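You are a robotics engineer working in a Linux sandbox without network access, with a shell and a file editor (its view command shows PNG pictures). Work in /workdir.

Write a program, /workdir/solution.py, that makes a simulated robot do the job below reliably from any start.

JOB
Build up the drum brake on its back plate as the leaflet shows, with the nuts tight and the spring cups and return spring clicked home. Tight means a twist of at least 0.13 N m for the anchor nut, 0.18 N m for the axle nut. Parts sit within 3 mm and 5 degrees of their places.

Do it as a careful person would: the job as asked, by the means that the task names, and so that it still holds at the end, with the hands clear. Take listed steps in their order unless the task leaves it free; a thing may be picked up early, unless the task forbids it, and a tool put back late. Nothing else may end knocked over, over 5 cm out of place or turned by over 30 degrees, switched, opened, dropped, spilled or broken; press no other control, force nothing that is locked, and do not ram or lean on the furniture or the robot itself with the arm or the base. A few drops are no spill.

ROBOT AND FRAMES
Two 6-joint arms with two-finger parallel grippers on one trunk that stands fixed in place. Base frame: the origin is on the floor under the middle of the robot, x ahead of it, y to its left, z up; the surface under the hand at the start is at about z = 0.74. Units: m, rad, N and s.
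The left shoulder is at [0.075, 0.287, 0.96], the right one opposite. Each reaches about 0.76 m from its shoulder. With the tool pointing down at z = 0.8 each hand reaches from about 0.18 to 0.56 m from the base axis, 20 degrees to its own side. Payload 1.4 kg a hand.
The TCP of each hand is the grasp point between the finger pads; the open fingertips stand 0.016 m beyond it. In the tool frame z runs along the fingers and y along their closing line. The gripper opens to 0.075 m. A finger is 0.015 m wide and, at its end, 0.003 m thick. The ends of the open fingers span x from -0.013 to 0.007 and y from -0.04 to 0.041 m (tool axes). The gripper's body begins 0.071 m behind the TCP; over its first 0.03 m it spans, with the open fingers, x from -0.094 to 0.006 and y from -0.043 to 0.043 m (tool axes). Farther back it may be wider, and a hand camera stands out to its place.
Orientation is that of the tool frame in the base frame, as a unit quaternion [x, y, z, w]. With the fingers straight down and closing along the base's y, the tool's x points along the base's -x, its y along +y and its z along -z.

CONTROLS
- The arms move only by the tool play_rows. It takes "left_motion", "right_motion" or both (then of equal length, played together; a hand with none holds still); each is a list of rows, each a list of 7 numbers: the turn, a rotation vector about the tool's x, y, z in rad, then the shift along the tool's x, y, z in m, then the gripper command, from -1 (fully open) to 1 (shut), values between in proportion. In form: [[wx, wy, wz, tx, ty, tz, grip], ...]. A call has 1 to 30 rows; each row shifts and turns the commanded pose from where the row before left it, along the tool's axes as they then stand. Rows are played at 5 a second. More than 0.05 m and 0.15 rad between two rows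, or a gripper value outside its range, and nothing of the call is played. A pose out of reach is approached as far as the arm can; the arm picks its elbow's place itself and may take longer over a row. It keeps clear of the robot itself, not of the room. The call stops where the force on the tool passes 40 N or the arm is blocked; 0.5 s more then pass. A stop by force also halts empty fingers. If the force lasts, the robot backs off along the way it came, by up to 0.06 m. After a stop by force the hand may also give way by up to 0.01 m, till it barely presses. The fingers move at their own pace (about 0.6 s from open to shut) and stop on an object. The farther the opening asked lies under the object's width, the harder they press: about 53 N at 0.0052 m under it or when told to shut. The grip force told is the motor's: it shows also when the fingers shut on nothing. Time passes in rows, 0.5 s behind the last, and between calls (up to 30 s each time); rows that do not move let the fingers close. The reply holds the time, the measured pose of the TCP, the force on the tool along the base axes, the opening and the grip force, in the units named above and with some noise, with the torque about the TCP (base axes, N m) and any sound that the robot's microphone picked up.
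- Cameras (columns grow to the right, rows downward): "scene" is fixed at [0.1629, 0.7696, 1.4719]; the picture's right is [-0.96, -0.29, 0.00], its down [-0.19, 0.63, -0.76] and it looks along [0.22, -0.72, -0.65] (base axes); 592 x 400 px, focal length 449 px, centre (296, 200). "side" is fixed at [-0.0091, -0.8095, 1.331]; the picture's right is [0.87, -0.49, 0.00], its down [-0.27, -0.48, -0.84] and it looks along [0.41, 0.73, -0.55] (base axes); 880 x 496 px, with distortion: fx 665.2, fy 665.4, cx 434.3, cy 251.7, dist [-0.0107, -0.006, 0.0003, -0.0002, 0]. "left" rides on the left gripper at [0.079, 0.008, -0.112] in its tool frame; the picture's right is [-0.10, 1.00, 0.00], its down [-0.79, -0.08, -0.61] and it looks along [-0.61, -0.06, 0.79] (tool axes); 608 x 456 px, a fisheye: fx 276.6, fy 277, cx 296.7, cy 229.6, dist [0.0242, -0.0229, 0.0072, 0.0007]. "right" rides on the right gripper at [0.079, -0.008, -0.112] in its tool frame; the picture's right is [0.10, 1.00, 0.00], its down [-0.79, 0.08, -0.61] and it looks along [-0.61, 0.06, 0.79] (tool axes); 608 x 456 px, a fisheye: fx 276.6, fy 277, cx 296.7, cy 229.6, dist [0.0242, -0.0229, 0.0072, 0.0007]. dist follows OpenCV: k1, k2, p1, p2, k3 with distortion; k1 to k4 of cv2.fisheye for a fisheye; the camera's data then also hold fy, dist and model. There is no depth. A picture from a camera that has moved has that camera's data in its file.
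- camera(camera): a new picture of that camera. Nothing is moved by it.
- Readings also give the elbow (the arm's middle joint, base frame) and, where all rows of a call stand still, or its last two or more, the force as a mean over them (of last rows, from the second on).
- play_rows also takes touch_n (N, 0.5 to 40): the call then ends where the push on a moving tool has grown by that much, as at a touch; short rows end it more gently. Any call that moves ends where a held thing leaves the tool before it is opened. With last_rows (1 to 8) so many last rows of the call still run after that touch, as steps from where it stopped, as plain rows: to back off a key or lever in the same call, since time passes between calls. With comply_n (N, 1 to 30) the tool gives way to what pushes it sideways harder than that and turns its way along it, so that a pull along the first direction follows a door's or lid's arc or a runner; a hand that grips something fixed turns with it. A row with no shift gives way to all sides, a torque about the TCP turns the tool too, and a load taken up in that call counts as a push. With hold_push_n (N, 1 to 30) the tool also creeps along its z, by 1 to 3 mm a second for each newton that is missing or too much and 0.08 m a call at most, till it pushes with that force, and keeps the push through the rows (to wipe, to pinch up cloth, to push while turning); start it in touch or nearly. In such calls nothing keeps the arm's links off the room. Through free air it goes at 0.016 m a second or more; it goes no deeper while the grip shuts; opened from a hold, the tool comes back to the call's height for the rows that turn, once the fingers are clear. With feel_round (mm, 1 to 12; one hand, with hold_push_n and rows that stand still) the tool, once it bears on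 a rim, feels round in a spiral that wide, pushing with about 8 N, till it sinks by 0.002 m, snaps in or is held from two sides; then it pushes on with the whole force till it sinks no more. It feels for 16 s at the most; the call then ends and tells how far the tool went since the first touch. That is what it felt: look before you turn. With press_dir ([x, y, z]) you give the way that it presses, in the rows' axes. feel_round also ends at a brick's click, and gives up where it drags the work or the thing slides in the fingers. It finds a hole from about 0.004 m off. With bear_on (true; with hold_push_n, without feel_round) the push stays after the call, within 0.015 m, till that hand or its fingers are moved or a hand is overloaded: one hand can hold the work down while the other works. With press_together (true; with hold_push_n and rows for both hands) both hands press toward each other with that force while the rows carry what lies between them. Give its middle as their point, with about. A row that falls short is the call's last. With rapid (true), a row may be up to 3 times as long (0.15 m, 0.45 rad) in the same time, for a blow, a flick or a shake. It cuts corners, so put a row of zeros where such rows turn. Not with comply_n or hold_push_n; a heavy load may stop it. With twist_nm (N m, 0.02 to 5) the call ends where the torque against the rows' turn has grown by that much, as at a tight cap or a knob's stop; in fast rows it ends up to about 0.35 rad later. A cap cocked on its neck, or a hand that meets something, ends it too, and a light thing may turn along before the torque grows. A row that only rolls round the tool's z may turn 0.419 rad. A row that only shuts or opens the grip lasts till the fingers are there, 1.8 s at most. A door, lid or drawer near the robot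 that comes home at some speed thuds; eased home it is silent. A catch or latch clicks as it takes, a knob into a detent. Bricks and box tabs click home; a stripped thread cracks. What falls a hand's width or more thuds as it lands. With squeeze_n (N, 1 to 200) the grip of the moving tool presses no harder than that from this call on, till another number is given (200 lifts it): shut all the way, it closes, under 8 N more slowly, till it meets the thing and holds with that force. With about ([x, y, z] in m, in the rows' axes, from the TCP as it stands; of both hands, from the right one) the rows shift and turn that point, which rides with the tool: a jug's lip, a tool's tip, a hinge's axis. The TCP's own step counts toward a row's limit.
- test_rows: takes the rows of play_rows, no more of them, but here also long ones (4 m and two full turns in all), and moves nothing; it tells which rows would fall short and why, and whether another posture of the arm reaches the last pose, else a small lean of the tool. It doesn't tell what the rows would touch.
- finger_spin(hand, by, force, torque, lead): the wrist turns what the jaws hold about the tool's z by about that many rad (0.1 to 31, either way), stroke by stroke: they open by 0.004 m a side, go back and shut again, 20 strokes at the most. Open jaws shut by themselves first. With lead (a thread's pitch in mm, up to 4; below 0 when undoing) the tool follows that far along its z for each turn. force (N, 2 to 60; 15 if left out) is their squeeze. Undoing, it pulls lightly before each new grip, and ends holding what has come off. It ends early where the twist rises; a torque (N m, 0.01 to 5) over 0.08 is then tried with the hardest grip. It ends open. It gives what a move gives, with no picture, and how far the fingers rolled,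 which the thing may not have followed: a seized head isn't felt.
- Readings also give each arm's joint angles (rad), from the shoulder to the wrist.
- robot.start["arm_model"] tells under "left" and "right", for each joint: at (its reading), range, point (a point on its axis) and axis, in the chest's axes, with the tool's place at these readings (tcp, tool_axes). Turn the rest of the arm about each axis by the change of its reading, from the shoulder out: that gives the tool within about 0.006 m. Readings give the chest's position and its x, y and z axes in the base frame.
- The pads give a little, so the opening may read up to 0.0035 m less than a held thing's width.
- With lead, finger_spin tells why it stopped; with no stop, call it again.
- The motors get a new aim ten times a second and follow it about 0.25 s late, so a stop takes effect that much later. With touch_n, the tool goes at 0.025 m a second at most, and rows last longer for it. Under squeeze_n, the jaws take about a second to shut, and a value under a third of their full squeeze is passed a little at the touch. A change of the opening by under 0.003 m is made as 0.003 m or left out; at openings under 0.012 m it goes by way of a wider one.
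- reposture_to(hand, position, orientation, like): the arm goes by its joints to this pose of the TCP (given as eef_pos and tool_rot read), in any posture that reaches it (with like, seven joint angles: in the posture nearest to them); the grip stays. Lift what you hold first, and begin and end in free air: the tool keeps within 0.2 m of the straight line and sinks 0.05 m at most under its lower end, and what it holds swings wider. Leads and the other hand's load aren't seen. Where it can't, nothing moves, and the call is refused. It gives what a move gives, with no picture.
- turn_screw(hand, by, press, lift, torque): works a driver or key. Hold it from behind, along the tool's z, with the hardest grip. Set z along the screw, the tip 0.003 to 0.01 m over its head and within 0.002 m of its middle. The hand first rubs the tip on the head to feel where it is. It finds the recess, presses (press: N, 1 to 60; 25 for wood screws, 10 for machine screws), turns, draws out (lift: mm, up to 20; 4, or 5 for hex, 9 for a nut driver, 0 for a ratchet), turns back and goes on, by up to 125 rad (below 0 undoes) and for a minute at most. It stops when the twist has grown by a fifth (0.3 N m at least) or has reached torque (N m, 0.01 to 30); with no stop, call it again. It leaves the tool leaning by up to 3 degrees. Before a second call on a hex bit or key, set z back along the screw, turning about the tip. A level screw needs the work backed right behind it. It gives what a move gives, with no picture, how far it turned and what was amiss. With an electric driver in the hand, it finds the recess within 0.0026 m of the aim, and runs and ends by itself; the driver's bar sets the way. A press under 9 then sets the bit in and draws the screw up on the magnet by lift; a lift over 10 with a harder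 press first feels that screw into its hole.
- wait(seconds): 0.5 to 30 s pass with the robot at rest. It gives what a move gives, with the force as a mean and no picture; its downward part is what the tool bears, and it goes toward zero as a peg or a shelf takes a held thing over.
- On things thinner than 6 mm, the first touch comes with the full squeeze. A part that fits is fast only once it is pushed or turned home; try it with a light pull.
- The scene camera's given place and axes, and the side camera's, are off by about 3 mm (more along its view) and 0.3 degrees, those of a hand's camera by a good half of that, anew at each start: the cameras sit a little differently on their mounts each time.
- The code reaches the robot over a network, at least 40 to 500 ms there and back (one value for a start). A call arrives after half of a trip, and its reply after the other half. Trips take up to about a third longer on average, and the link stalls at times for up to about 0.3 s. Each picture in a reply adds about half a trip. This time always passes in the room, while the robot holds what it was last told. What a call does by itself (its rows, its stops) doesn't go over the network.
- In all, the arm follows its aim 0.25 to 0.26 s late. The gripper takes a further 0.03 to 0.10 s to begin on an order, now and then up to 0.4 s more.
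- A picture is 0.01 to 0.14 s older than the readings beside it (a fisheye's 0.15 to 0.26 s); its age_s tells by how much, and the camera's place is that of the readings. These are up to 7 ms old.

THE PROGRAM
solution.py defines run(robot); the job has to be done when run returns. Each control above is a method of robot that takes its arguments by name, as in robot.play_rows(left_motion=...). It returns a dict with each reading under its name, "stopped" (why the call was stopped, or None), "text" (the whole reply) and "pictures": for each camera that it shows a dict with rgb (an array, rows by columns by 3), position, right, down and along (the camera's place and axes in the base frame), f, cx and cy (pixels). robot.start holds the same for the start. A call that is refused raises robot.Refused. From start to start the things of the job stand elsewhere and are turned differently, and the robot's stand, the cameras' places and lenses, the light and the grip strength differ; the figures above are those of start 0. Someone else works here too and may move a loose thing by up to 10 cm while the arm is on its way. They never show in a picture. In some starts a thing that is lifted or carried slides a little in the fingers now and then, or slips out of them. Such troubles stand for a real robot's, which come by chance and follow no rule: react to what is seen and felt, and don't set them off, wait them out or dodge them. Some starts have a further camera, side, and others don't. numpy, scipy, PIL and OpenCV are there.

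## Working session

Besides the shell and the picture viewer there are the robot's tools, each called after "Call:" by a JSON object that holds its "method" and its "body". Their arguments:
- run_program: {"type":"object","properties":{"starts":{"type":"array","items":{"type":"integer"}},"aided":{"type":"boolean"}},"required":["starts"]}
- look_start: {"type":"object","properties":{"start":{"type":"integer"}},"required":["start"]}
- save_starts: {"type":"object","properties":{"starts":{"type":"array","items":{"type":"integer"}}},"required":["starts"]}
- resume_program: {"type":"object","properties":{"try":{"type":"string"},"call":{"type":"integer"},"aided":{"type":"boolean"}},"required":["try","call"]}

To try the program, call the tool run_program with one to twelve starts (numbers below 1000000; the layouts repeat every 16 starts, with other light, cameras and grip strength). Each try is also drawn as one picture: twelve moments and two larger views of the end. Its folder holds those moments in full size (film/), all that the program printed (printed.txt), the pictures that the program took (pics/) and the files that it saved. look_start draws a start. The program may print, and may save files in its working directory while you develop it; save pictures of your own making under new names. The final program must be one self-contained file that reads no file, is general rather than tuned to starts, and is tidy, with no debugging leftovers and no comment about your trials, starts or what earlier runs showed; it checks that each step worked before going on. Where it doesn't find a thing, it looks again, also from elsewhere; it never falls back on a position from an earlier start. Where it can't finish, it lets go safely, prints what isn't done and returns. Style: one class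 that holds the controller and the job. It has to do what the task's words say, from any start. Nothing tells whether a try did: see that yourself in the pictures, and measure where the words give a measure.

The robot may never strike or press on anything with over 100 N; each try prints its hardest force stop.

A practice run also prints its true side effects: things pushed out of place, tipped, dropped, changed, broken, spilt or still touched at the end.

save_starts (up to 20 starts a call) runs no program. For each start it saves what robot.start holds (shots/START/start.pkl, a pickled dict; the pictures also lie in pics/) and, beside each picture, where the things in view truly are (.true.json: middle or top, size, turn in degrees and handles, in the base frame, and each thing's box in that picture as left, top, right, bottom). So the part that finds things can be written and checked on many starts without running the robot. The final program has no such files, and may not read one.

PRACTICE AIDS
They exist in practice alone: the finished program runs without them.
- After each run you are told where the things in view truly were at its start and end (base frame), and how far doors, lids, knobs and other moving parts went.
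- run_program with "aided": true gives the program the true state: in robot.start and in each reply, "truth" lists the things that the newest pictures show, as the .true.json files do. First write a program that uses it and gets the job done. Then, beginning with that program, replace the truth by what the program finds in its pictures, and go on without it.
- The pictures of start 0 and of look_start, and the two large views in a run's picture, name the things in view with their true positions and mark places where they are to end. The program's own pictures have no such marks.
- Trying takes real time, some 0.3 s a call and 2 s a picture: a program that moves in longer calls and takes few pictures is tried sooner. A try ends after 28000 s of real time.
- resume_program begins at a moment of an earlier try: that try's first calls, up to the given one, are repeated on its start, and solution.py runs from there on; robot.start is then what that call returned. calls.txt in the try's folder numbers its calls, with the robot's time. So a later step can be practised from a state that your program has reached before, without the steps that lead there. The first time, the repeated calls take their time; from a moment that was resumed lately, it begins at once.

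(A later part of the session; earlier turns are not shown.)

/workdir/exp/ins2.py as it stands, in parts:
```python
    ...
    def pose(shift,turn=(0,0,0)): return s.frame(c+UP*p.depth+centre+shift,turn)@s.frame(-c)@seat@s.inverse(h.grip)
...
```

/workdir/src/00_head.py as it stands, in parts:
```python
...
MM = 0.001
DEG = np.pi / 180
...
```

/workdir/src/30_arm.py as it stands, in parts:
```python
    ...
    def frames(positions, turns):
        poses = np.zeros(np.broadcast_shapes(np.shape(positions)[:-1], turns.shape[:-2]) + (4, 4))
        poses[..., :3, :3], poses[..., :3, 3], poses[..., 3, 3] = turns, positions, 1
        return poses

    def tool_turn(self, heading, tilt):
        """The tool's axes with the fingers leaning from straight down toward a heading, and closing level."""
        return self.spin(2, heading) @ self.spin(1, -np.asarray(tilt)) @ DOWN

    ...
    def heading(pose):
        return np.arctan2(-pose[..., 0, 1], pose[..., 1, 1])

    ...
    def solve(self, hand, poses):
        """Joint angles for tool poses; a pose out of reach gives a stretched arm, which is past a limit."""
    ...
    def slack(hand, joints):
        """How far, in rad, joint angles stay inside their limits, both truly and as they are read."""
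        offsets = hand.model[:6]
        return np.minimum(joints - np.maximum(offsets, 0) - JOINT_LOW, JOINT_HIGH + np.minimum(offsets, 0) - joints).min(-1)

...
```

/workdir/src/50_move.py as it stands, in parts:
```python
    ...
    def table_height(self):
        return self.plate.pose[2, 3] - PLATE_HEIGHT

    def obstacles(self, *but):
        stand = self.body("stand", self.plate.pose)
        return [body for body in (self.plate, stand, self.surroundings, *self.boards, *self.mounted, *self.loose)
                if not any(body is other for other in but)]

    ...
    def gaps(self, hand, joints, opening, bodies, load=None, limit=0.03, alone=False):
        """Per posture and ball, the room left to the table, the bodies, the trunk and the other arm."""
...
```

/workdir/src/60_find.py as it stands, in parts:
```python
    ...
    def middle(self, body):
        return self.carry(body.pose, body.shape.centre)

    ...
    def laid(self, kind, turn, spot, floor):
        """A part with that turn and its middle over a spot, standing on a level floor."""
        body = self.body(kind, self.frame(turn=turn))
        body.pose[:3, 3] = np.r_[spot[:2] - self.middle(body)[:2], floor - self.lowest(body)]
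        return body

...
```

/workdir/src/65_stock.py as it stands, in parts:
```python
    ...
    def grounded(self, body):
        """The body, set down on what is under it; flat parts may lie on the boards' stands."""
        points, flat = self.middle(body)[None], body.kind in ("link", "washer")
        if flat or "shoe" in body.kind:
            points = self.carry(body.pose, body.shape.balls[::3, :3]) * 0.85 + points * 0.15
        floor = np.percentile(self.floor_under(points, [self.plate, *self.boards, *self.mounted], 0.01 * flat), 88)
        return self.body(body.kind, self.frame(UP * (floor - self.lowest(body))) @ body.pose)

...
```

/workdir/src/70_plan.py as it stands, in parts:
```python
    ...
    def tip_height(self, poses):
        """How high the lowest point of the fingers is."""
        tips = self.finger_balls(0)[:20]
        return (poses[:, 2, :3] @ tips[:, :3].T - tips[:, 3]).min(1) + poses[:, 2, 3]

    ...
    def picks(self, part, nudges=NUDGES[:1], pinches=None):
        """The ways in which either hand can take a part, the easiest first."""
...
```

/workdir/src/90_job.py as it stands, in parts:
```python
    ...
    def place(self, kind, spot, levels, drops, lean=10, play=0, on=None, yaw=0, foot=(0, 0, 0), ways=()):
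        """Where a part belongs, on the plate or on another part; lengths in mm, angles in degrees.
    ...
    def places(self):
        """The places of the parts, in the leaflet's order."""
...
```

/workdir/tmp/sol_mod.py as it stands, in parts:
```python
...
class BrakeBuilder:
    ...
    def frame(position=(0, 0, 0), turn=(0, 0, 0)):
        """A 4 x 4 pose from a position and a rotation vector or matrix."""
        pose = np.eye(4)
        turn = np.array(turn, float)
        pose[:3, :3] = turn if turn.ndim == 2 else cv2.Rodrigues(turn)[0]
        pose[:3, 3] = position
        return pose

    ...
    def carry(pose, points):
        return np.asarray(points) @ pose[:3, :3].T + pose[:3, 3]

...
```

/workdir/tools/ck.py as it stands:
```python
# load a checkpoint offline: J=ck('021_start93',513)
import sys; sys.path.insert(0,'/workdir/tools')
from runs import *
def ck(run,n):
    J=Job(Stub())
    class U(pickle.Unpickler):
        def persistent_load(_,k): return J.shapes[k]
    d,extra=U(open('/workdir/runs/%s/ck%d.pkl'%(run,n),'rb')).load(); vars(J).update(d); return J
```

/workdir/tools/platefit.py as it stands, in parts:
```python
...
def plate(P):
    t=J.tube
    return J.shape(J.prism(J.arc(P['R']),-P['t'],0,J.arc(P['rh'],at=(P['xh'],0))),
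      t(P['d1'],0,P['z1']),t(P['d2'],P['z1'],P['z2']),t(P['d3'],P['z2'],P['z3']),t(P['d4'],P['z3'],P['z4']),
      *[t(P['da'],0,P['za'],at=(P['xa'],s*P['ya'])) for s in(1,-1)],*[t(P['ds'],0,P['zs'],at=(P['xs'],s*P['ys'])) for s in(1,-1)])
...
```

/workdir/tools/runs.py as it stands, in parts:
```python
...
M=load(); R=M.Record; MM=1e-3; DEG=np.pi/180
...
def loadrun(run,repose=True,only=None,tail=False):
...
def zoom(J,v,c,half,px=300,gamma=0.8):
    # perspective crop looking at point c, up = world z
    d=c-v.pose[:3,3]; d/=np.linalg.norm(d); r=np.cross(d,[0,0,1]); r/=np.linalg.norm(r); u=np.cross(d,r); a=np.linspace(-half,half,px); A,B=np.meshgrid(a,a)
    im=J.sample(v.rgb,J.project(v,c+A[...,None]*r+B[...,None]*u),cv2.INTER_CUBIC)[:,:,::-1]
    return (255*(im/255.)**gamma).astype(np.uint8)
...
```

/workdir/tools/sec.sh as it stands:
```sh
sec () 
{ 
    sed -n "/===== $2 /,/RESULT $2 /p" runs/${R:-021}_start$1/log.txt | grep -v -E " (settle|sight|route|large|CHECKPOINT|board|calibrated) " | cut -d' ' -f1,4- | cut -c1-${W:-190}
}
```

```bash
cd /workdir; . tools/sec.sh; R=028 W=130 sec 132 2 | grep -v -E ' (settle|route|sight|calibrated|stock|located) ' | cut -c1-110 | head -170
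```

```text
125 ===== 2 cam bush
130 inspected cam bush [0.538 0.3695 0.7496] 0 0.608 cam bush/0:0.60 cam bush/180:0.37 axle nut/0:0.35
130 plan cam bush None False
130 rough plan ('left', 9.53, 0)
135 resight cam bush 0.547 [-0.5176 0.9146 -0.7792]
138 shut left 28 26.9 55.1
143 held cam bush [0.28 0.23 0.18 0.20 0.03 0.08] [-1.38 0.08 -0.71 0.14 -0.39 0.00]
153 inspected cam bush [0.4545 -0.0133 0.7512] 0 0.523 cam bush/0:0.52 axle nut/0:0.32 axle nut/0:0.30
153 plan cam bush None False
153 rough plan ('right', 9.37, 5)
159 resight cam bush 0.574 [-0.8688 -0.2477 0.2908]
163 shut right 28 26.7 55.3
168 held cam bush [0.28 0.19 0.20 0.17 0.01 0.06] [-1.05 0.10 0.75 -0.10 -1.10 0.01]
178 inspected cam bush [0.4729 -0.1945 0.7519] 1.71e-06 0.452 cam bush/0:0.45 cam bush/7:0.23 cam bush/31:0.20
178 plan cam bush None False
182 inspected cup [0.4487 -0.1601 0.7454] 1.21e-06 0.654 cup/0:0.65 cup/180:0.47 anchor nut/0:0.33
182 plan cam bush None False
186 inspected washer [0.4939 -0.291 0.7646] 1.71e-06 0.698 washer/0:0.69 anchor nut/90:0.03 cup/90:-0.03
186 plan cam bush None False
186 rough plan ('right', 9.33, 5)
189 resight cam bush 0.493 [-0.4854 -0.1469 0.2209]
192 shut right 28 26.7 55
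195 held cam bush [0.27 0.22 0.17 0.16 0.01 0.05] [-0.68 0.12 1.03 -0.10 -1.15 0.01]
205 inspected cam bush [0.4774 -0.1951 0.7518] 1.21e-06 0.445 cam bush/0:0.44 cam bush/152:0.24 axle nut/19:0.
205 plan cam bush None False
205 rough plan ('right', 9.35, 5)
209 resight cam bush 0.571 [-0.4682 0.9761 -0.569]
212 shut right 28 26.7 55.3
216 held cam bush [0.25 0.20 0.21 0.19 0.02 0.04] [-0.68 0.23 0.94 0.14 1.98 -0.02]
225 inspected cam bush [0.4745 -0.1963 0.751] 0 0.442 cam bush/0:0.44 cam bush/10:0.23 cam bush/164:0.21
225 plan cam bush None False
225 rough plan ('right', 9.41, 0)
227 resight cam bush 0.506 [-1.57 -0.11 0.45]
230 shut right 28 26.7 54.7
235 held cam bush [0.24 0.22 0.09 0.15 0.06 0.11] [-1.11 0.18 4.77 0.08 2.81 0.00]
245 inspected cam bush [0.4784 -0.1944 0.7515] 0 0.433 cam bush/0:0.41 cam bush/150:0.21 cam bush/163:0.19
245 plan cam bush None False
245 rough plan ('right', 9.44, 10)
248 resight cam bush 0.573 [0.0386 0.4072 -0.2127]
254 shut right 28 26.7 55
259 held cam bush [0.31 0.26 0.24 0.21 0.04 0.17] [-0.46 0.29 0.72 -0.07 -0.83 0.03]
270 inspected cam bush [0.475 -0.1956 0.751] 1.21e-06 0.448 cam bush/0:0.45 cam bush/163:0.19 cam bush/152:0.1
270 plan cam bush None False
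270 rough plan ('right', 9.46, 0)
275 resight cam bush 0.642 [-1.22 0.62 0.91]
280 shut right 28 26.7 55.2
284 held cam bush [0.28 0.23 0.20 0.16 0.06 0.11] [-1.00 0.04 0.32 0.05 -0.89 0.00]
293 inspected cam bush [0.4756 -0.1954 0.7518] 1.21e-06 0.469 cam bush/0:0.45 cam bush/33:0.20 axle nut/0:0.19
293 plan cam bush None False
293 rough plan ('right', 9.45, 5)
297 resight cam bush 0.575 [-0.1729 -0.5058 0.4153]
300 shut right 28 26.9 55.1
305 held cam bush [0.18 0.23 0.22 0.18 0.05 0.02] [-3.29 0.12 4.53 -0.22 -0.08 0.04]
314 inspected cam bush [0.4803 -0.1931 0.7512] 0 0.456 cam bush/0:0.42 cam bush/150:0.21 cam bush/165:0.20
314 plan cam bush None False
314 rough plan ('right', 9.62, 30)
317 resight cam bush 0.666 [1.50 1.48 -0.19]
320 shut right 28 26.6 54.9
323 held cam bush [0.40 0.35 0.30 0.29 0.05 0.13] [-0.71 -0.02 0.67 -0.18 -0.80 0.10]
332 inspected cam bush [0.4728 -0.1965 0.7512] 0 0.456 cam bush/0:0.45 cam bush/31:0.22 cam bush/167:0.22
332 plan cam bush None False
332 rough plan ('right', 9.65, 30)
335 resight cam bush 0.623 [1.46 -1.06 0.08]
338 shut right 28 26.9 55.2
341 held cam bush [0.40 0.35 0.30 0.30 0.05 0.09] [-0.26 0.11 0.81 -0.13 -0.28 0.08]
350 inspected cam bush [0.4706 -0.1962 0.7516] 0 0.44 cam bush/0:0.44 cam bush/31:0.23 cam bush/168:0.21
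350 plan cam bush None False
350 rough plan ('left', 9.63, 40)
357 resight cam bush 0.496 [-0.21 -0.85 -1.19]
362 shut left 28 26.9 55.4
368 held cam bush [0.04 0.31 0.29 0.26 0.13 0.10] [-0.59 0.26 1.34 -0.19 0.26 0.16]
381 inspected cam bush [0.4728 -0.1911 0.7515] 1.71e-06 0.466 cam bush/0:0.46 cam bush/7:0.23 cam bush/149:0.2
381 plan cam bush None False
381 rough plan ('right', 9.67, -10)
386 resight cam bush 0.594 [-1.21 1.46 -0.34]
390 shut right 28 26.7 54.9
394 held cam bush [0.16 0.15 0.09 0.13 0.11 0.09] [1.67 -0.27 -5.06 -0.04 -2.20 -0.01]
404 inspected cam bush [0.4888 -0.1943 0.7508] 0 0.488 cam bush/0:0.49 axle nut/0:0.19 axle nut/90:0.17
404 plan cam bush None False
404 rough plan ('right', 9.83, 30)
408 resight cam bush 0.575 [-0.56 1.94 0.54]
412 shut right 28 26.7 54.9
416 held cam bush [0.41 0.36 0.31 0.28 0.07 0.09] [-0.27 -0.20 0.47 -0.39 -0.35 0.23]
421 RESULT 2 cam bush False 1319
```

```bash
cd /workdir; export OMP_NUM_THREADS=1 OPENBLAS_NUM_THREADS=1; . tools/sec.sh; R=028 W=150 sec 141 7 | sed -n '4,20p'; R=028 W=150 sec 142 10 | awk '$1>=800 && $1<=826'; for d in runs/02[5-8]_*; do awk -v d=${d:5} '/inspected/{x=$0; match($0,/\[0\.[0-9]+/); X=substr($0,RSTART+1,RLENGTH-1)+0} /plan /{p=$0} /resight/{r=$0} / shut /{ if (X>0.68) {sub(/^[0-9]+ [0-9]+ [0-9]+ /,"",p); sub(/^[0-9]+ [0-9]+ [0-9]+ /,"",r); print d, X, p, "|", r, "|", $5,$6,$7}}' $d/log.txt; done | cut -c1-170
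```

```text
390 rough plan ('left', 12.87, 50)
394 resight roller 0.313 [-1.01 -2.98 -0.66]
400 shut left 20.7 0 43.2
406 inspected roller [0.7789 0.2996 0.7478] 2.09e-06 0.501 roller/0:0.50 roller/90:0.07 cup/90:0.05
406 plan roller None False
406 rough plan None
411 inspected anchor nut [0.587 -0.3194 0.7583] 2.7e-06 0.809 anchor nut/0:0.80 cup/180:0.51 cup/180:0.50
415 inspected cup [0.3853 -0.0244 0.7451] 0 0.658 cup/0:0.66 cup/180:0.48 cup/180:0.48
420 inspected anchor nut [0.4093 0.4482 0.7456] 1.71e-06 0.686 anchor nut/0:0.68 cup/180:0.46 cup/180:0.46
424 inspected cup [0.6197 0.2292 0.7578] 1.21e-06 0.539 cup/0:0.53 cup/180:0.38 cup/180:0.38
429 inspected washer [0.4453 -0.2401 0.7642] 1.21e-06 0.736 washer/0:0.73 cup/90:0.06 cup/90:0.00
475 spring [1.61 -3.18 -9.75 -28.69 -28.30 -46.92 -31.19 -23.11 -5.27 -0.55 -4.04 -20.68 -8.60 -7.00 -1.35]
475 stock hub [0.4071 -0.3858 0.7815] 0.319 {'hub': 0.77}
475 stock link [0.4725 0.1921 0.7645] 1.2 {'link': 0.69}
475 stock return spring [0.4159 0.2536 0.7673] 1.42 {'return spring': 0.52}
475 stock steady spring [0.581 0.1745 0.7607] 0 {'steady spring': 0.47}
475 stock steady spring [0.5813 -0.2247 0.76] 0 {'steady spring': 0.58}
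800 inspected anchor nut [0.7529 0.2893 0.7465] 1.91e-06 0.42 anchor nut/0:0.40 cup/180:0.27 cup/180:0.26
800 plan anchor nut ('left', 1.38, 48) False
805 resight anchor nut 0.44 [-1.79 0.96 -0.92]
811 shut left 16.8 0 41.9
817 inspected anchor nut [0.7602 0.2877 0.7463] 1.21e-06 0.417 anchor nut/0:0.41 cup/180:0.30 cup/180:0.30
817 plan anchor nut ('left', 2.6, 50) True
820 resight anchor nut 0.34 [-0.8653 -0.5195 -0.8148]
823 shut left 19.4 0 41.3
026_start100 0.7323 plan cup ('left', 0.74, 48) True | resight cup 0.155 [0.9117 -0.7092 0.6768] | left 18.8 17.9
026_start101 0.6915 plan roller ('right', 1.57, 45) False | resight roller 0.512 [1.75 -0.19 -0.38] | right 20.7 19.8
026_start103 0.6972 plan axle nut ('right', 0.63, 40) False | resight axle nut 0.461 [0.6667 -0.5928 0.1348] | right 27.7 26.4
026_start110 0.7507 plan anchor nut ('left', 0.98, 48) False | resight anchor nut 0.36 [-0.15 2.13 -1.09] | left 16.8 15.8
027_start126 0.7529 plan anchor nut ('left', 1.38, 48) False | resight anchor nut 0.371 [-2.60 2.18 -0.94] | left 16.8 15.8
028_start133 0.6915 plan roller ('right', 1.66, 45) False | resight roller 0.465 [0.6736 0.7192 -0.3321] | right 20.7 19.6
028_start133 0.6915 plan roller ('right', 1.66, 45) False | resight roller 0.465 [0.6736 0.7192 -0.3321] | left 45.7 45.4
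028_start141 0.7478 rough plan ('left', 12.87, 50) | resight roller 0.313 [-1.01 -2.98 -0.66] | left 20.7 0
028_start142 0.7529 plan anchor nut ('left', 1.38, 48) False | resight anchor nut 0.44 [-1.79 0.96 -0.92] | left 16.8 0
028_start142 0.7602 plan anchor nut ('left', 2.6, 50) True | resight anchor nut 0.34 [-0.8653 -0.5195 -0.8148] | left 19.4 0
```

```bash
cd /workdir; export OMP_NUM_THREADS=1 OPENBLAS_NUM_THREADS=1; cat > tmp/q30.py <<'E'
import sys; sys.path.insert(0,'/workdir/tools')
from ck import *
for run,n in (('028_start132',125),('027_start116',123)):
    J=ck(run,n); place=[p for p,_ in zip(J.places(),range(3))][-1]; J.site=place; J.spent=[]
    part=next(p for p in J.loose if p.kind=='cam bush'); h=J.hands[1]; print(run,h.name,h.model[:6]/DEG,place.pose[:3,3])
    bodies=J.obstacles(part)
    for tilt in (40,45,47.5,50,52.5,55,57.5,60,65):
      for pt,w in ((18,28),):
        for ahead in (0,-4):
          heads=np.arange(-20,70,5)*DEG; turns=J.tool_turn(heads,tilt*DEG)
          poses=J.frames(place.pose[:3,3]+[0,0,pt*MM]-turns@M.PAD+np.c_[np.cos(heads),np.sin(heads),0*heads]*ahead*MM,turns)
          out=[]
          for up in (0,0.006,0.0246):
            q=J.solve(h,J.frame((0,0,up))@poses); sl=J.slack(h,q); room,f=J.gaps(h,q,0.032,bodies,None,0.014,alone=True); k=np.argmax(np.minimum(sl/0.25,(room[:,~f].min(1))/0.01))
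            out.append('up%.0f hd%d slack %.2f elbow %.2f fing %.1f body %.1f'%(up*1e3,heads[k]/DEG,sl[k],q[k,2],room[k,f].min()*1e3,room[k,~f].min()*1e3))
          print(tilt,ahead,*out,sep=' | ')
E
python tmp/q30.py
```

```text
028_start132 right [0.457 0.443 0.225 1.53  1.457 1.48 ] [ 0.688 -0.075  0.779]
40 | 0 | up0 hd-10 slack -0.22 elbow 0.24 fing -8.8 body -7.5 | up6 hd-10 slack -0.22 elbow 0.24 fing -8.9 body -8.6 | up25 hd-10 slack -0.22 elbow 0.24 fing -7.4 body -6.7
40 | -4 | up0 hd14 slack -0.04 elbow 0.43 fing -11.2 body 0.0 | up6 hd20 slack -0.05 elbow 0.42 fing -7.3 body -2.3 | up25 hd-10 slack -0.22 elbow 0.24 fing -8.3 body -8.2
45 | 0 | up0 hd45 slack 0.04 elbow 0.50 fing -8.1 body 4.1 | up6 hd45 slack 0.02 elbow 0.49 fing -9.0 body 4.6 | up25 hd40 slack 0.10 elbow 0.56 fing -7.4 body 1.8
45 | -4 | up0 hd45 slack 0.13 elbow 0.59 fing -8.1 body 4.1 | up6 hd45 slack 0.11 elbow 0.58 fing -8.1 body 4.7 | up25 hd45 slack 0.05 elbow 0.52 fing -9.0 body 6.2
47.5 | 0 | up0 hd45 slack 0.23 elbow 0.69 fing -7.2 body 4.0 | up6 hd45 slack 0.22 elbow 0.68 fing -9.7 body 4.1 | up25 hd45 slack 0.18 elbow 0.64 fing -6.9 body 5.9
47.5 | -4 | up0 hd50 slack 0.17 elbow 0.63 fing -10.2 body 9.5 | up6 hd50 slack 0.16 elbow 0.62 fing -7.5 body 9.5 | up25 hd45 slack 0.24 elbow 0.71 fing -9.0 body 6.5
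50 | 0 | up0 hd50 slack 0.26 elbow 0.72 fing -9.7 body 9.3 | up6 hd50 slack 0.25 elbow 0.71 fing -9.0 body 9.4 | up25 hd50 slack 0.21 elbow 0.68 fing -8.0 body 11.5
50 | -4 | up0 hd50 slack 0.30 elbow 0.77 fing -9.3 body 9.3 | up6 hd50 slack 0.30 elbow 0.76 fing -7.6 body 9.6 | up25 hd50 slack 0.27 elbow 0.73 fing -8.7 body 11.5
52.5 | 0 | up0 hd55 slack 0.24 elbow 0.71 fing -10.6 body 2.9 | up6 hd55 slack 0.24 elbow 0.70 fing -8.4 body 8.8 | up25 hd50 slack 0.34 elbow 0.80 fing -8.5 body 11.6
52.5 | -4 | up0 hd59 slack 0.10 elbow 0.57 fing -9.1 body 8.8 | up6 hd55 slack 0.28 elbow 0.75 fing -8.2 body 9.5 | up25 hd50 slack 0.38 elbow 0.85 fing -8.4 body 11.5
55 | 0 | up0 hd59 slack 0.19 elbow 0.66 fing -10.2 body 2.9 | up6 hd59 slack 0.19 elbow 0.65 fing -8.4 body 5.9 | up25 hd55 slack 0.33 elbow 0.79 fing -8.0 body 14.0
55 | -4 | up0 hd59 slack 0.24 elbow 0.70 fing -8.4 body 6.1 | up6 hd59 slack 0.23 elbow 0.70 fing -9.9 body 8.5 | up25 hd55 slack 0.37 elbow 0.83 fing -8.4 body 14.0
57.5 | 0 | up0 hd65 slack 0.08 elbow 0.54 fing -10.0 body 9.8 | up6 hd65 slack 0.07 elbow 0.53 fing -9.5 body 9.9 | up25 hd55 slack 0.42 elbow 0.89 fing -8.7 body 14.0
57.5 | -4 | up0 hd59 slack 0.34 elbow 0.80 fing -8.7 body 5.9 | up6 hd59 slack 0.33 elbow 0.80 fing -10.2 body 6.0 | up25 hd55 slack 0.45 elbow 0.92 fing -8.9 body 14.0
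60 | 0 | up0 hd65 slack 0.20 elbow 0.67 fing -9.4 body 10.9 | up6 hd65 slack 0.20 elbow 0.66 fing -10.6 body 9.4 | up25 hd59 slack 0.37 elbow 0.84 fing -9.5 body 9.9
60 | -4 | up0 hd65 slack 0.24 elbow 0.70 fing -9.4 body 13.6 | up6 hd65 slack 0.24 elbow 0.70 fing -10.6 body 12.3 | up25 hd59 slack 0.40 elbow 0.87 fing -9.5 body 11.8
65 | 0 | up0 hd59 slack 0.52 elbow 0.98 fing -8.8 body 7.9 | up6 hd65 slack 0.37 elbow 0.84 fing -10.2 body 12.2 | up25 hd65 slack 0.36 elbow 0.83 fing -9.5 body 7.3
65 | -4 | up0 hd59 slack 0.55 elbow 1.01 fing -7.2 body 7.6 | up6 hd65 slack 0.40 elbow 0.86 fing -10.2 body 11.5 | up25 hd65 slack 0.39 elbow 0.86 fing -9.5 body 10.8
027_start116 right [0.312 0.516 0.159 1.591 1.622 1.631] [ 0.688 -0.076  0.778]
40 | 0 | up0 hd-10 slack -0.22 elbow 0.24 fing -3.1 body -7.4 | up6 hd-10 slack -0.22 elbow 0.24 fing 1.7 body -8.5 | up25 hd-10 slack -0.22 elbow 0.24 fing 14.0 body -6.6
40 | -4 | up0 hd14 slack -0.03 elbow 0.43 fing -1.9 body 0.0 | up6 hd20 slack -0.04 elbow 0.42 fing 4.1 body -2.3 | up25 hd-10 slack -0.22 elbow 0.24 fing 12.9 body -8.2
45 | 0 | up0 hd45 slack 0.04 elbow 0.50 fing -2.0 body 4.1 | up6 hd45 slack 0.02 elbow 0.48 fing 4.0 body 4.6 | up25 hd40 slack 0.10 elbow 0.56 fing 10.0 body 1.8
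45 | -4 | up0 hd45 slack 0.13 elbow 0.59 fing -2.0 body 4.2 | up6 hd45 slack 0.11 elbow 0.57 fing 4.0 body 4.7 | up25 hd45 slack 0.05 elbow 0.51 fing 9.9 body 6.3
47.5 | 0 | up0 hd45 slack 0.23 elbow 0.69 fing -2.0 body 4.0 | up6 hd45 slack 0.22 elbow 0.68 fing 4.0 body 4.1 | up25 hd45 slack 0.18 elbow 0.64 fing 9.9 body 5.9
47.5 | -4 | up0 hd50 slack 0.17 elbow 0.63 fing -2.0 body 9.6 | up6 hd50 slack 0.15 elbow 0.62 fing 4.0 body 9.6 | up25 hd45 slack 0.24 elbow 0.70 fing 8.5 body 6.5
50 | 0 | up0 hd50 slack 0.25 elbow 0.72 fing -1.9 body 9.3 | up6 hd50 slack 0.25 elbow 0.71 fing 4.1 body 9.5 | up25 hd50 slack 0.21 elbow 0.68 fing 11.9 body 11.5
50 | -4 | up0 hd50 slack 0.30 elbow 0.77 fing -1.9 body 9.3 | up6 hd50 slack 0.30 elbow 0.76 fing 4.1 body 9.6 | up25 hd50 slack 0.27 elbow 0.73 fing 11.8 body 11.5
52.5 | 0 | up0 hd55 slack 0.24 elbow 0.71 fing -1.9 body 2.9 | up6 hd55 slack 0.24 elbow 0.70 fing 4.1 body 8.8 | up25 hd50 slack 0.34 elbow 0.80 fing 11.6 body 11.6
52.5 | -4 | up0 hd55 slack 0.29 elbow 0.75 fing -1.9 body 4.0 | up6 hd55 slack 0.28 elbow 0.74 fing 4.1 body 9.5 | up25 hd50 slack 0.38 elbow 0.84 fing 11.3 body 11.5
55 | 0 | up0 hd59 slack 0.19 elbow 0.65 fing -1.9 body 2.9 | up6 hd59 slack 0.18 elbow 0.65 fing 4.1 body 5.9 | up25 hd55 slack 0.32 elbow 0.79 fing 14.0 body 14.0
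55 | -4 | up0 hd59 slack 0.23 elbow 0.70 fing -1.9 body 6.1 | up6 hd59 slack 0.23 elbow 0.69 fing 4.1 body 8.5 | up25 hd55 slack 0.36 elbow 0.83 fing 14.0 body 14.0
57.5 | 0 | up0 hd65 slack 0.07 elbow 0.53 fing -1.8 body 9.9 | up6 hd65 slack 0.06 elbow 0.52 fing 4.2 body 10.0 | up25 hd55 slack 0.42 elbow 0.88 fing 14.0 body 14.0
57.5 | -4 | up0 hd59 slack 0.34 elbow 0.80 fing -1.8 body 5.9 | up6 hd59 slack 0.33 elbow 0.79 fing 4.2 body 6.0 | up25 hd55 slack 0.45 elbow 0.92 fing 14.0 body 14.0
60 | 0 | up0 hd65 slack 0.20 elbow 0.66 fing -1.8 body 10.9 | up6 hd65 slack 0.19 elbow 0.66 fing 4.2 body 9.4 | up25 hd59 slack 0.37 elbow 0.83 fing 14.0 body 9.9
60 | -4 | up0 hd65 slack 0.24 elbow 0.70 fing -1.8 body 13.6 | up6 hd65 slack 0.23 elbow 0.69 fing 4.2 body 12.3 | up25 hd59 slack 0.40 elbow 0.86 fing 14.0 body 11.8
65 | 0 | up0 hd59 slack 0.52 elbow 0.98 fing -1.6 body 7.9 | up6 hd65 slack 0.37 elbow 0.83 fing 4.4 body 12.4 | up25 hd65 slack 0.36 elbow 0.82 fing 14.0 body 7.5
65 | -4 | up0 hd59 slack 0.54 elbow 1.01 fing -1.6 body 7.6 | up6 hd65 slack 0.40 elbow 0.86 fing 4.4 body 11.6 | up25 hd65 slack 0.39 elbow 0.85 fing 14.0 body 10.8
```

```bash
cd /workdir; export OMP_NUM_THREADS=1 OPENBLAS_NUM_THREADS=1; awk '$1>=800 && $1<=824' runs/028_start142/log.txt | cut -c1-120;  awk '$1>=390 && $1<=401' runs/028_start141/log.txt | cut -c1-120; n=$(grep -n 'inspected anchor nut \[0.7529' runs/027_start126/log.txt | cut -d: -f1); sed -n "$n,+12p" runs/027_start126/log.txt | cut -c1-120; cat > tmp/q31.py <<'E'
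import sys; sys.path.insert(0,'/workdir/tools')
from ck import *
J=ck('028_start132',125); print([(p.kind,(J.middle(p)-J.plate.pose[:3,3]).round(3),round(float(p.score),2)) for p in J.loose if np.linalg.norm(J.middle(p)-J.plate.pose[:3,3])<.15])
for run,n,kind,k in (('028_start141',385,'roller',7),('028_start142',787,'anchor nut',10)):
    J=ck(run,n); place=[p for p,_ in zip(J.places(),range(k+1))][-1]; J.site=place; J.spent=[]
    part=max(J.loose,key=lambda p:J.middle(p)[0]*(J.middle(p)[1]>0.25)); print(run,part.kind,J.middle(part),[(p.kind,J.middle(p).round(3),round(float(p.score),2)) for p in J.loose if np.linalg.norm(J.middle(p)-J.middle(part))<.2], J.boards[0].pose[:3,3])
    part=J.grounded(J.laid(kind,part.pose[:3,:3],J.middle(part),0)); J.loose=[p for p in J.loose if np.linalg.norm(J.middle(p)-J.middle(part))>.02]+[part]
    P=J.picks(part,M.NUDGES); print(len(P))
    for p in P[:8]:
        q=J.solve(p.hand,p.pose); room,f=J.gaps(p.hand,q[None],p.opening,J.obstacles(part),None,0.014,alone=True)
        print(round(p.strain,2),p.width,p.opening,round(J.tilt(p.pose)/DEG),round(J.heading(p.pose)/DEG),'elbow',q[2].round(2),'slack',J.slack(p.hand,q).round(2),'pad-mid',((J.carry(p.pose,M.PAD)-J.middle(part))*1e3).round(1),'tip',round((J.tip_height(p.pose[None])[0]-J.table_height())*1e3,1),room[0,f].min().round(4),room[0,~f].min().round(4))
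E
python tmp/q31.py
```

```text
800 2481 3114 inspected anchor nut [0.7529 0.2893 0.7465] 1.91e-06 0.42 anchor nut/0:0.40 cup/180:0.27 cup/180:0.26
800 2481 3114 plan anchor nut ('left', 1.38, 48) False
800 2481 3114 route left 8.98 3
801 2489 3118 settle left [0.02 -0.97 -0.29 -0.59 -0.24 -0.27] [6.17 -0.73 15.58]
802 2493 3121 settle left [-0.11 -1.19 0.46 -0.78 -0.28 -0.03] [4.31 0.68 13.32]
803 2497 3123 settle left [-0.02 0.09 1.05 -0.06 -0.09 -0.12] [-4.62 -0.02 -8.22]
804 2500 3127 settle left [-0.01 0.03 -2.17 0.78 -0.08 -0.04] [6.26 0.07 13.29]
805 2500 3128 resight anchor nut 0.44 [-1.79 0.96 -0.92]
806 2506 3133 settle left [0.04 0.67 -0.49 -0.38 -0.03 0.17] [1.10 -0.70 -3.56]
807 2510 3137 settle left [0.08 0.11 0.36 -0.40 0.03 0.16] [-0.63 -1.14 -2.73]
808 2514 3140 settle left [-0.03 0.11 -0.50 1.17 -0.04 -0.11] [-2.23 0.33 -0.72]
809 2518 3143 settle left [-0.18 -1.51 3.14 -1.78 -0.14 -0.13] [-2.84 1.96 0.70]
811 2520 3145 shut left 16.8 0 41.9
813 2524 3148 route left 5 3
815 2527 3153 route left 5 3
817 2530 3159 inspected anchor nut [0.7602 0.2877 0.7463] 1.21e-06 0.417 anchor nut/0:0.41 cup/180:0.30 cup/180:0.30
817 2530 3161 plan anchor nut ('left', 2.6, 50) True
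817 2530 3161 route left 5 3
818 2541 3168 settle left [0.15 -1.52 -0.88 -0.31 -0.42 -0.34] [8.78 -3.85 25.95]
819 2545 3171 settle left [0.04 0.97 -1.65 0.91 -0.03 -0.11] [0.48 -0.63 -2.38]
820 2545 3173 resight anchor nut 0.34 [-0.8653 -0.5195 -0.8148]
821 2550 3178 settle left [-0.03 -0.39 1.10 -0.63 -0.16 -0.07] [-1.18 0.07 -1.43]
823 2552 3180 shut left 19.4 0 41.3
390 1167 1577 inspected roller [0.7478 0.3023 0.7477] 0 0.504 roller/0:0.50 cup/0:0.32 cup/0:0.32
390 1167 1577 plan roller None False
390 1167 1581 rough plan ('left', 12.87, 50)
390 1167 1581 route left 9.93 3
391 1177 1585 settle left [-0.49 1.57 -3.38 0.86 -0.26 -0.01] [4.98 6.25 3.62]
392 1181 1587 settle left [-0.07 0.20 0.79 -0.34 -0.01 -0.17] [-2.56 1.21 -7.22]
393 1185 1589 settle left [-0.08 0.62 -0.76 0.33 0.07 0.03] [-0.11 1.34 -2.75]
394 1185 1590 resight roller 0.313 [-1.01 -2.98 -0.66]
395 1191 1592 settle left [-0.06 -0.65 0.32 0.36 0.07 0.05] [-0.28 1.07 4.41]
396 1195 1594 settle left [0.08 0.08 -1.15 0.90 0.17 0.14] [1.40 -0.78 4.92]
397 1198 1596 settle left [-0.03 -1.15 0.66 -1.85 -0.23 -0.09] [7.39 -0.39 14.30]
398 1202 1598 settle left [-0.02 0.11 0.50 -0.79 0.20 0.03] [0.22 0.92 -2.68]
400 1205 1599 shut left 20.7 0 43.2
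637 2036 2374 inspected anchor nut [0.7529 0.2878 0.7459] 2.7e-06 0.479 anchor nut/0:0.47 cup/180:0.32 cup/180:0.31
637 2036 2374 plan anchor nut ('left', 1.38, 48) False
637 2036 2374 route left 7.65 3
638 2044 2378 settle left [-0.07 0.36 -0.51 0.09 -0.01 -0.13] [0.73 1.12 -0.98]
639 2044 2379 resight anchor nut 0.371 [-2.60 2.18 -0.94]
640 2050 2381 settle left [-0.06 -0.28 -1.40 0.26 -0.31 -0.01] [5.96 0.06 12.53]
641 2054 2383 settle left [-0.07 0.12 0.91 -1.06 -0.12 0.11] [-0.65 0.47 -4.70]
642 2058 2386 settle left [0.09 -0.31 1.23 -0.31 0.19 0.06] [-3.17 -0.87 -3.86]
643 2062 2388 settle left [0.04 0.73 -0.63 0.13 -0.06 0.03] [-0.31 -0.80 -4.68]
645 2064 2389 shut left 16.8 15.8 53.3
647 2067 2392 held anchor nut [0.10 0.05 0.03 0.07 0.00 0.15] [0.25 0.00 0.20 0.02 -1.08 -0.04]
647 2067 2393 route left 4.51 3
649 2077 2401 settle left [0.17 -1.19 -0.15 0.90 0.62 -0.90] [-0.02 0.92 10.42]
[('camshaft', array([ 0.059, -0.012,  0.025]), 0.08)]Traceback (most recent call last):
  File "/workdir/tmp/q31.py", line 5, in <module>
    J=ck(run,n); place=[p for p,_ in zip(J.places(),range(k+1))][-1]; J.site=place; J.spent=[]
  File "/workdir/tools/ck.py", line 8, in ck
    d,extra=U(open('/workdir/runs/%s/ck%d.pkl'%(run,n),'rb')).load(); vars(J).update(d); return J
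              ~~~~^^^^^^^^^^^^^^^^^^^^^^^^^^^^^^^^^^^^^^^^^^
FileNotFoundError: [Errno 2] No such file or directory: '/workdir/runs/028_start141/ck385.pkl'
```

```bash
cd /workdir; export OMP_NUM_THREADS=1 OPENBLAS_NUM_THREADS=1; cat > tmp/q32.py <<'E'
import sys; sys.path.insert(0,'/workdir/tools')
from ck import *
rows=[]
J0,V,_=loadrun('/workdir/runs/028_start130',repose=False,only=lambda k:k['tag'] in('mount link','check link','inspect link'))
c=np.array([0.368,-0.02,0.815]); V=[v for v in V if np.linalg.norm(v.pose[:3,3]-c)<0.3]
print([(v.f[-14:],v.tag) for v in V])
ims=[zoom(J0,v,c,0.055,300) for v in V[1:11]]
while len(ims)<10: ims.append(ims[0]*0)
cv2.imwrite('/workdir/tmp/m.png',np.vstack([np.hstack(ims[:5]),np.hstack(ims[5:])]))
E
python tmp/q32.py; for d in runs/02[6-8]_*; do awk -v d=${d:5} '/=====/{on=($0 ~ /link/)} on&&/lowered/{l=$0} on&&/wiggled/{w=$5" "$6" "$7" "$8} on&&/PUT True/{sub(/^[0-9]+ [0-9]+ [0-9]+ /,"",l); print d, w, l}' $d/log.txt; done
```

```text
[('s/439_left.png', 'inspect link'), ('s/441_left.png', 'inspect link'), ('s/451_left.png', 'mount link'), ('s/454_left.png', 'mount link'), ('s/461_left.png', 'mount link'), ('s/472_left.png', 'mount link'), ('s/489_left.png', 'check link'), ('s/491_left.png', 'check link'), ('s/493_left.png', 'check link'), ('/496_right.png', 'inspect link'), ('/499_right.png', 'inspect link'), ('/595_right.png', 'check link'), ('/598_right.png', 'check link'), ('/600_right.png', 'check link')]
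026_start100 [0.82 -0.86 5.87] 2.07 lowered [0.49 -0.11 5.60] 8
026_start101 [-1.03 -0.19 3.13] 4.03 lowered [0.37 -1.04 4.13] 6
026_start102 [-0.34 -0.98 4.59] 4.12 lowered [0.32 -0.14 4.44] 6
026_start103 [-1.26 -1.13 1.12] 4.14 lowered [-1.16 -0.25 1.24] 6
026_start104 [-0.12 -0.38 3.72] 4.04 lowered [0.48 -0.08 4.46] 6
026_start105 [0.90 1.26 2.80] 3.26 lowered [1.43 1.81 2.24] 0
026_start106 [0.12 1.16 1.53] 2.46 lowered [0.13 1.51 1.54] 0
026_start109 [1.64 0.44 1.01] 4.24 lowered [1.13 0.17 0.92] 2
026_start110 [-1.89 0.27 0.84] 3.77 lowered [-1.70 -0.63 -0.58] 0
026_start96 [-0.74 -1.26 4.66] 3.04 lowered [-1.05 -2.91 4.37] 8
026_start97 [-0.91 0.46 2.19] 2.64 lowered [-1.21 0.48 2.08] 0
027_start115 [-1.20 0.75 4.33] 4.37 lowered [-0.66 0.39 6.54] 8
027_start120 [-0.38 -0.48 4.07] 3.65 lowered [-0.69 -0.93 4.24] 6
027_start123 [1.46 0.26 0.67] 3.83 lowered [1.72 0.83 0.66] 0
027_start124 [-0.2091 0.1131 0.7666] 2.67 lowered [-1.00 0.36 1.00] 2
027_start126 [1.11 0.69 4.47] 1.81 lowered [0.99 1.13 4.24] 6
027_start127 [1.28 1.21 1.59] 3.54 lowered [0.43 0.45 1.69] 0
028_start128 [-1.44 0.92 4.13] 4.38 lowered [-1.54 0.58 4.03] 6
028_start129 [1.33 0.08 2.06] 3.84 lowered [1.33 0.19 2.28] 6
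028_start130 [-3.83 -0.92 6.69] 6.34 lowered [-2.05 0.59 6.79] 0
028_start133 [-0.06 0.79 3.66] 3.45 lowered [0.63 1.86 3.78] 6
028_start134 [-0.83 -0.04 1.01] 3.53 lowered [-0.4319 -0.6577 -0.0931] 0
028_start135 [-0.81 -1.14 0.03] 3.26 lowered [-2.31 -1.57 0.20] 0
028_start136 [0.84 1.88 3.16] 3.49 lowered [0.90 2.83 3.51] 6
028_start137 [0.76 -1.44 2.76] 3.53 lowered [1.61 -0.72 2.83] 8
028_start138 [0.75 1.63 5.56] 3.59 lowered [0.38 2.32 4.83] 8
028_start142 [1.69 0.09 1.79] 3.3 lowered [2.00 1.24 2.18] 0
```

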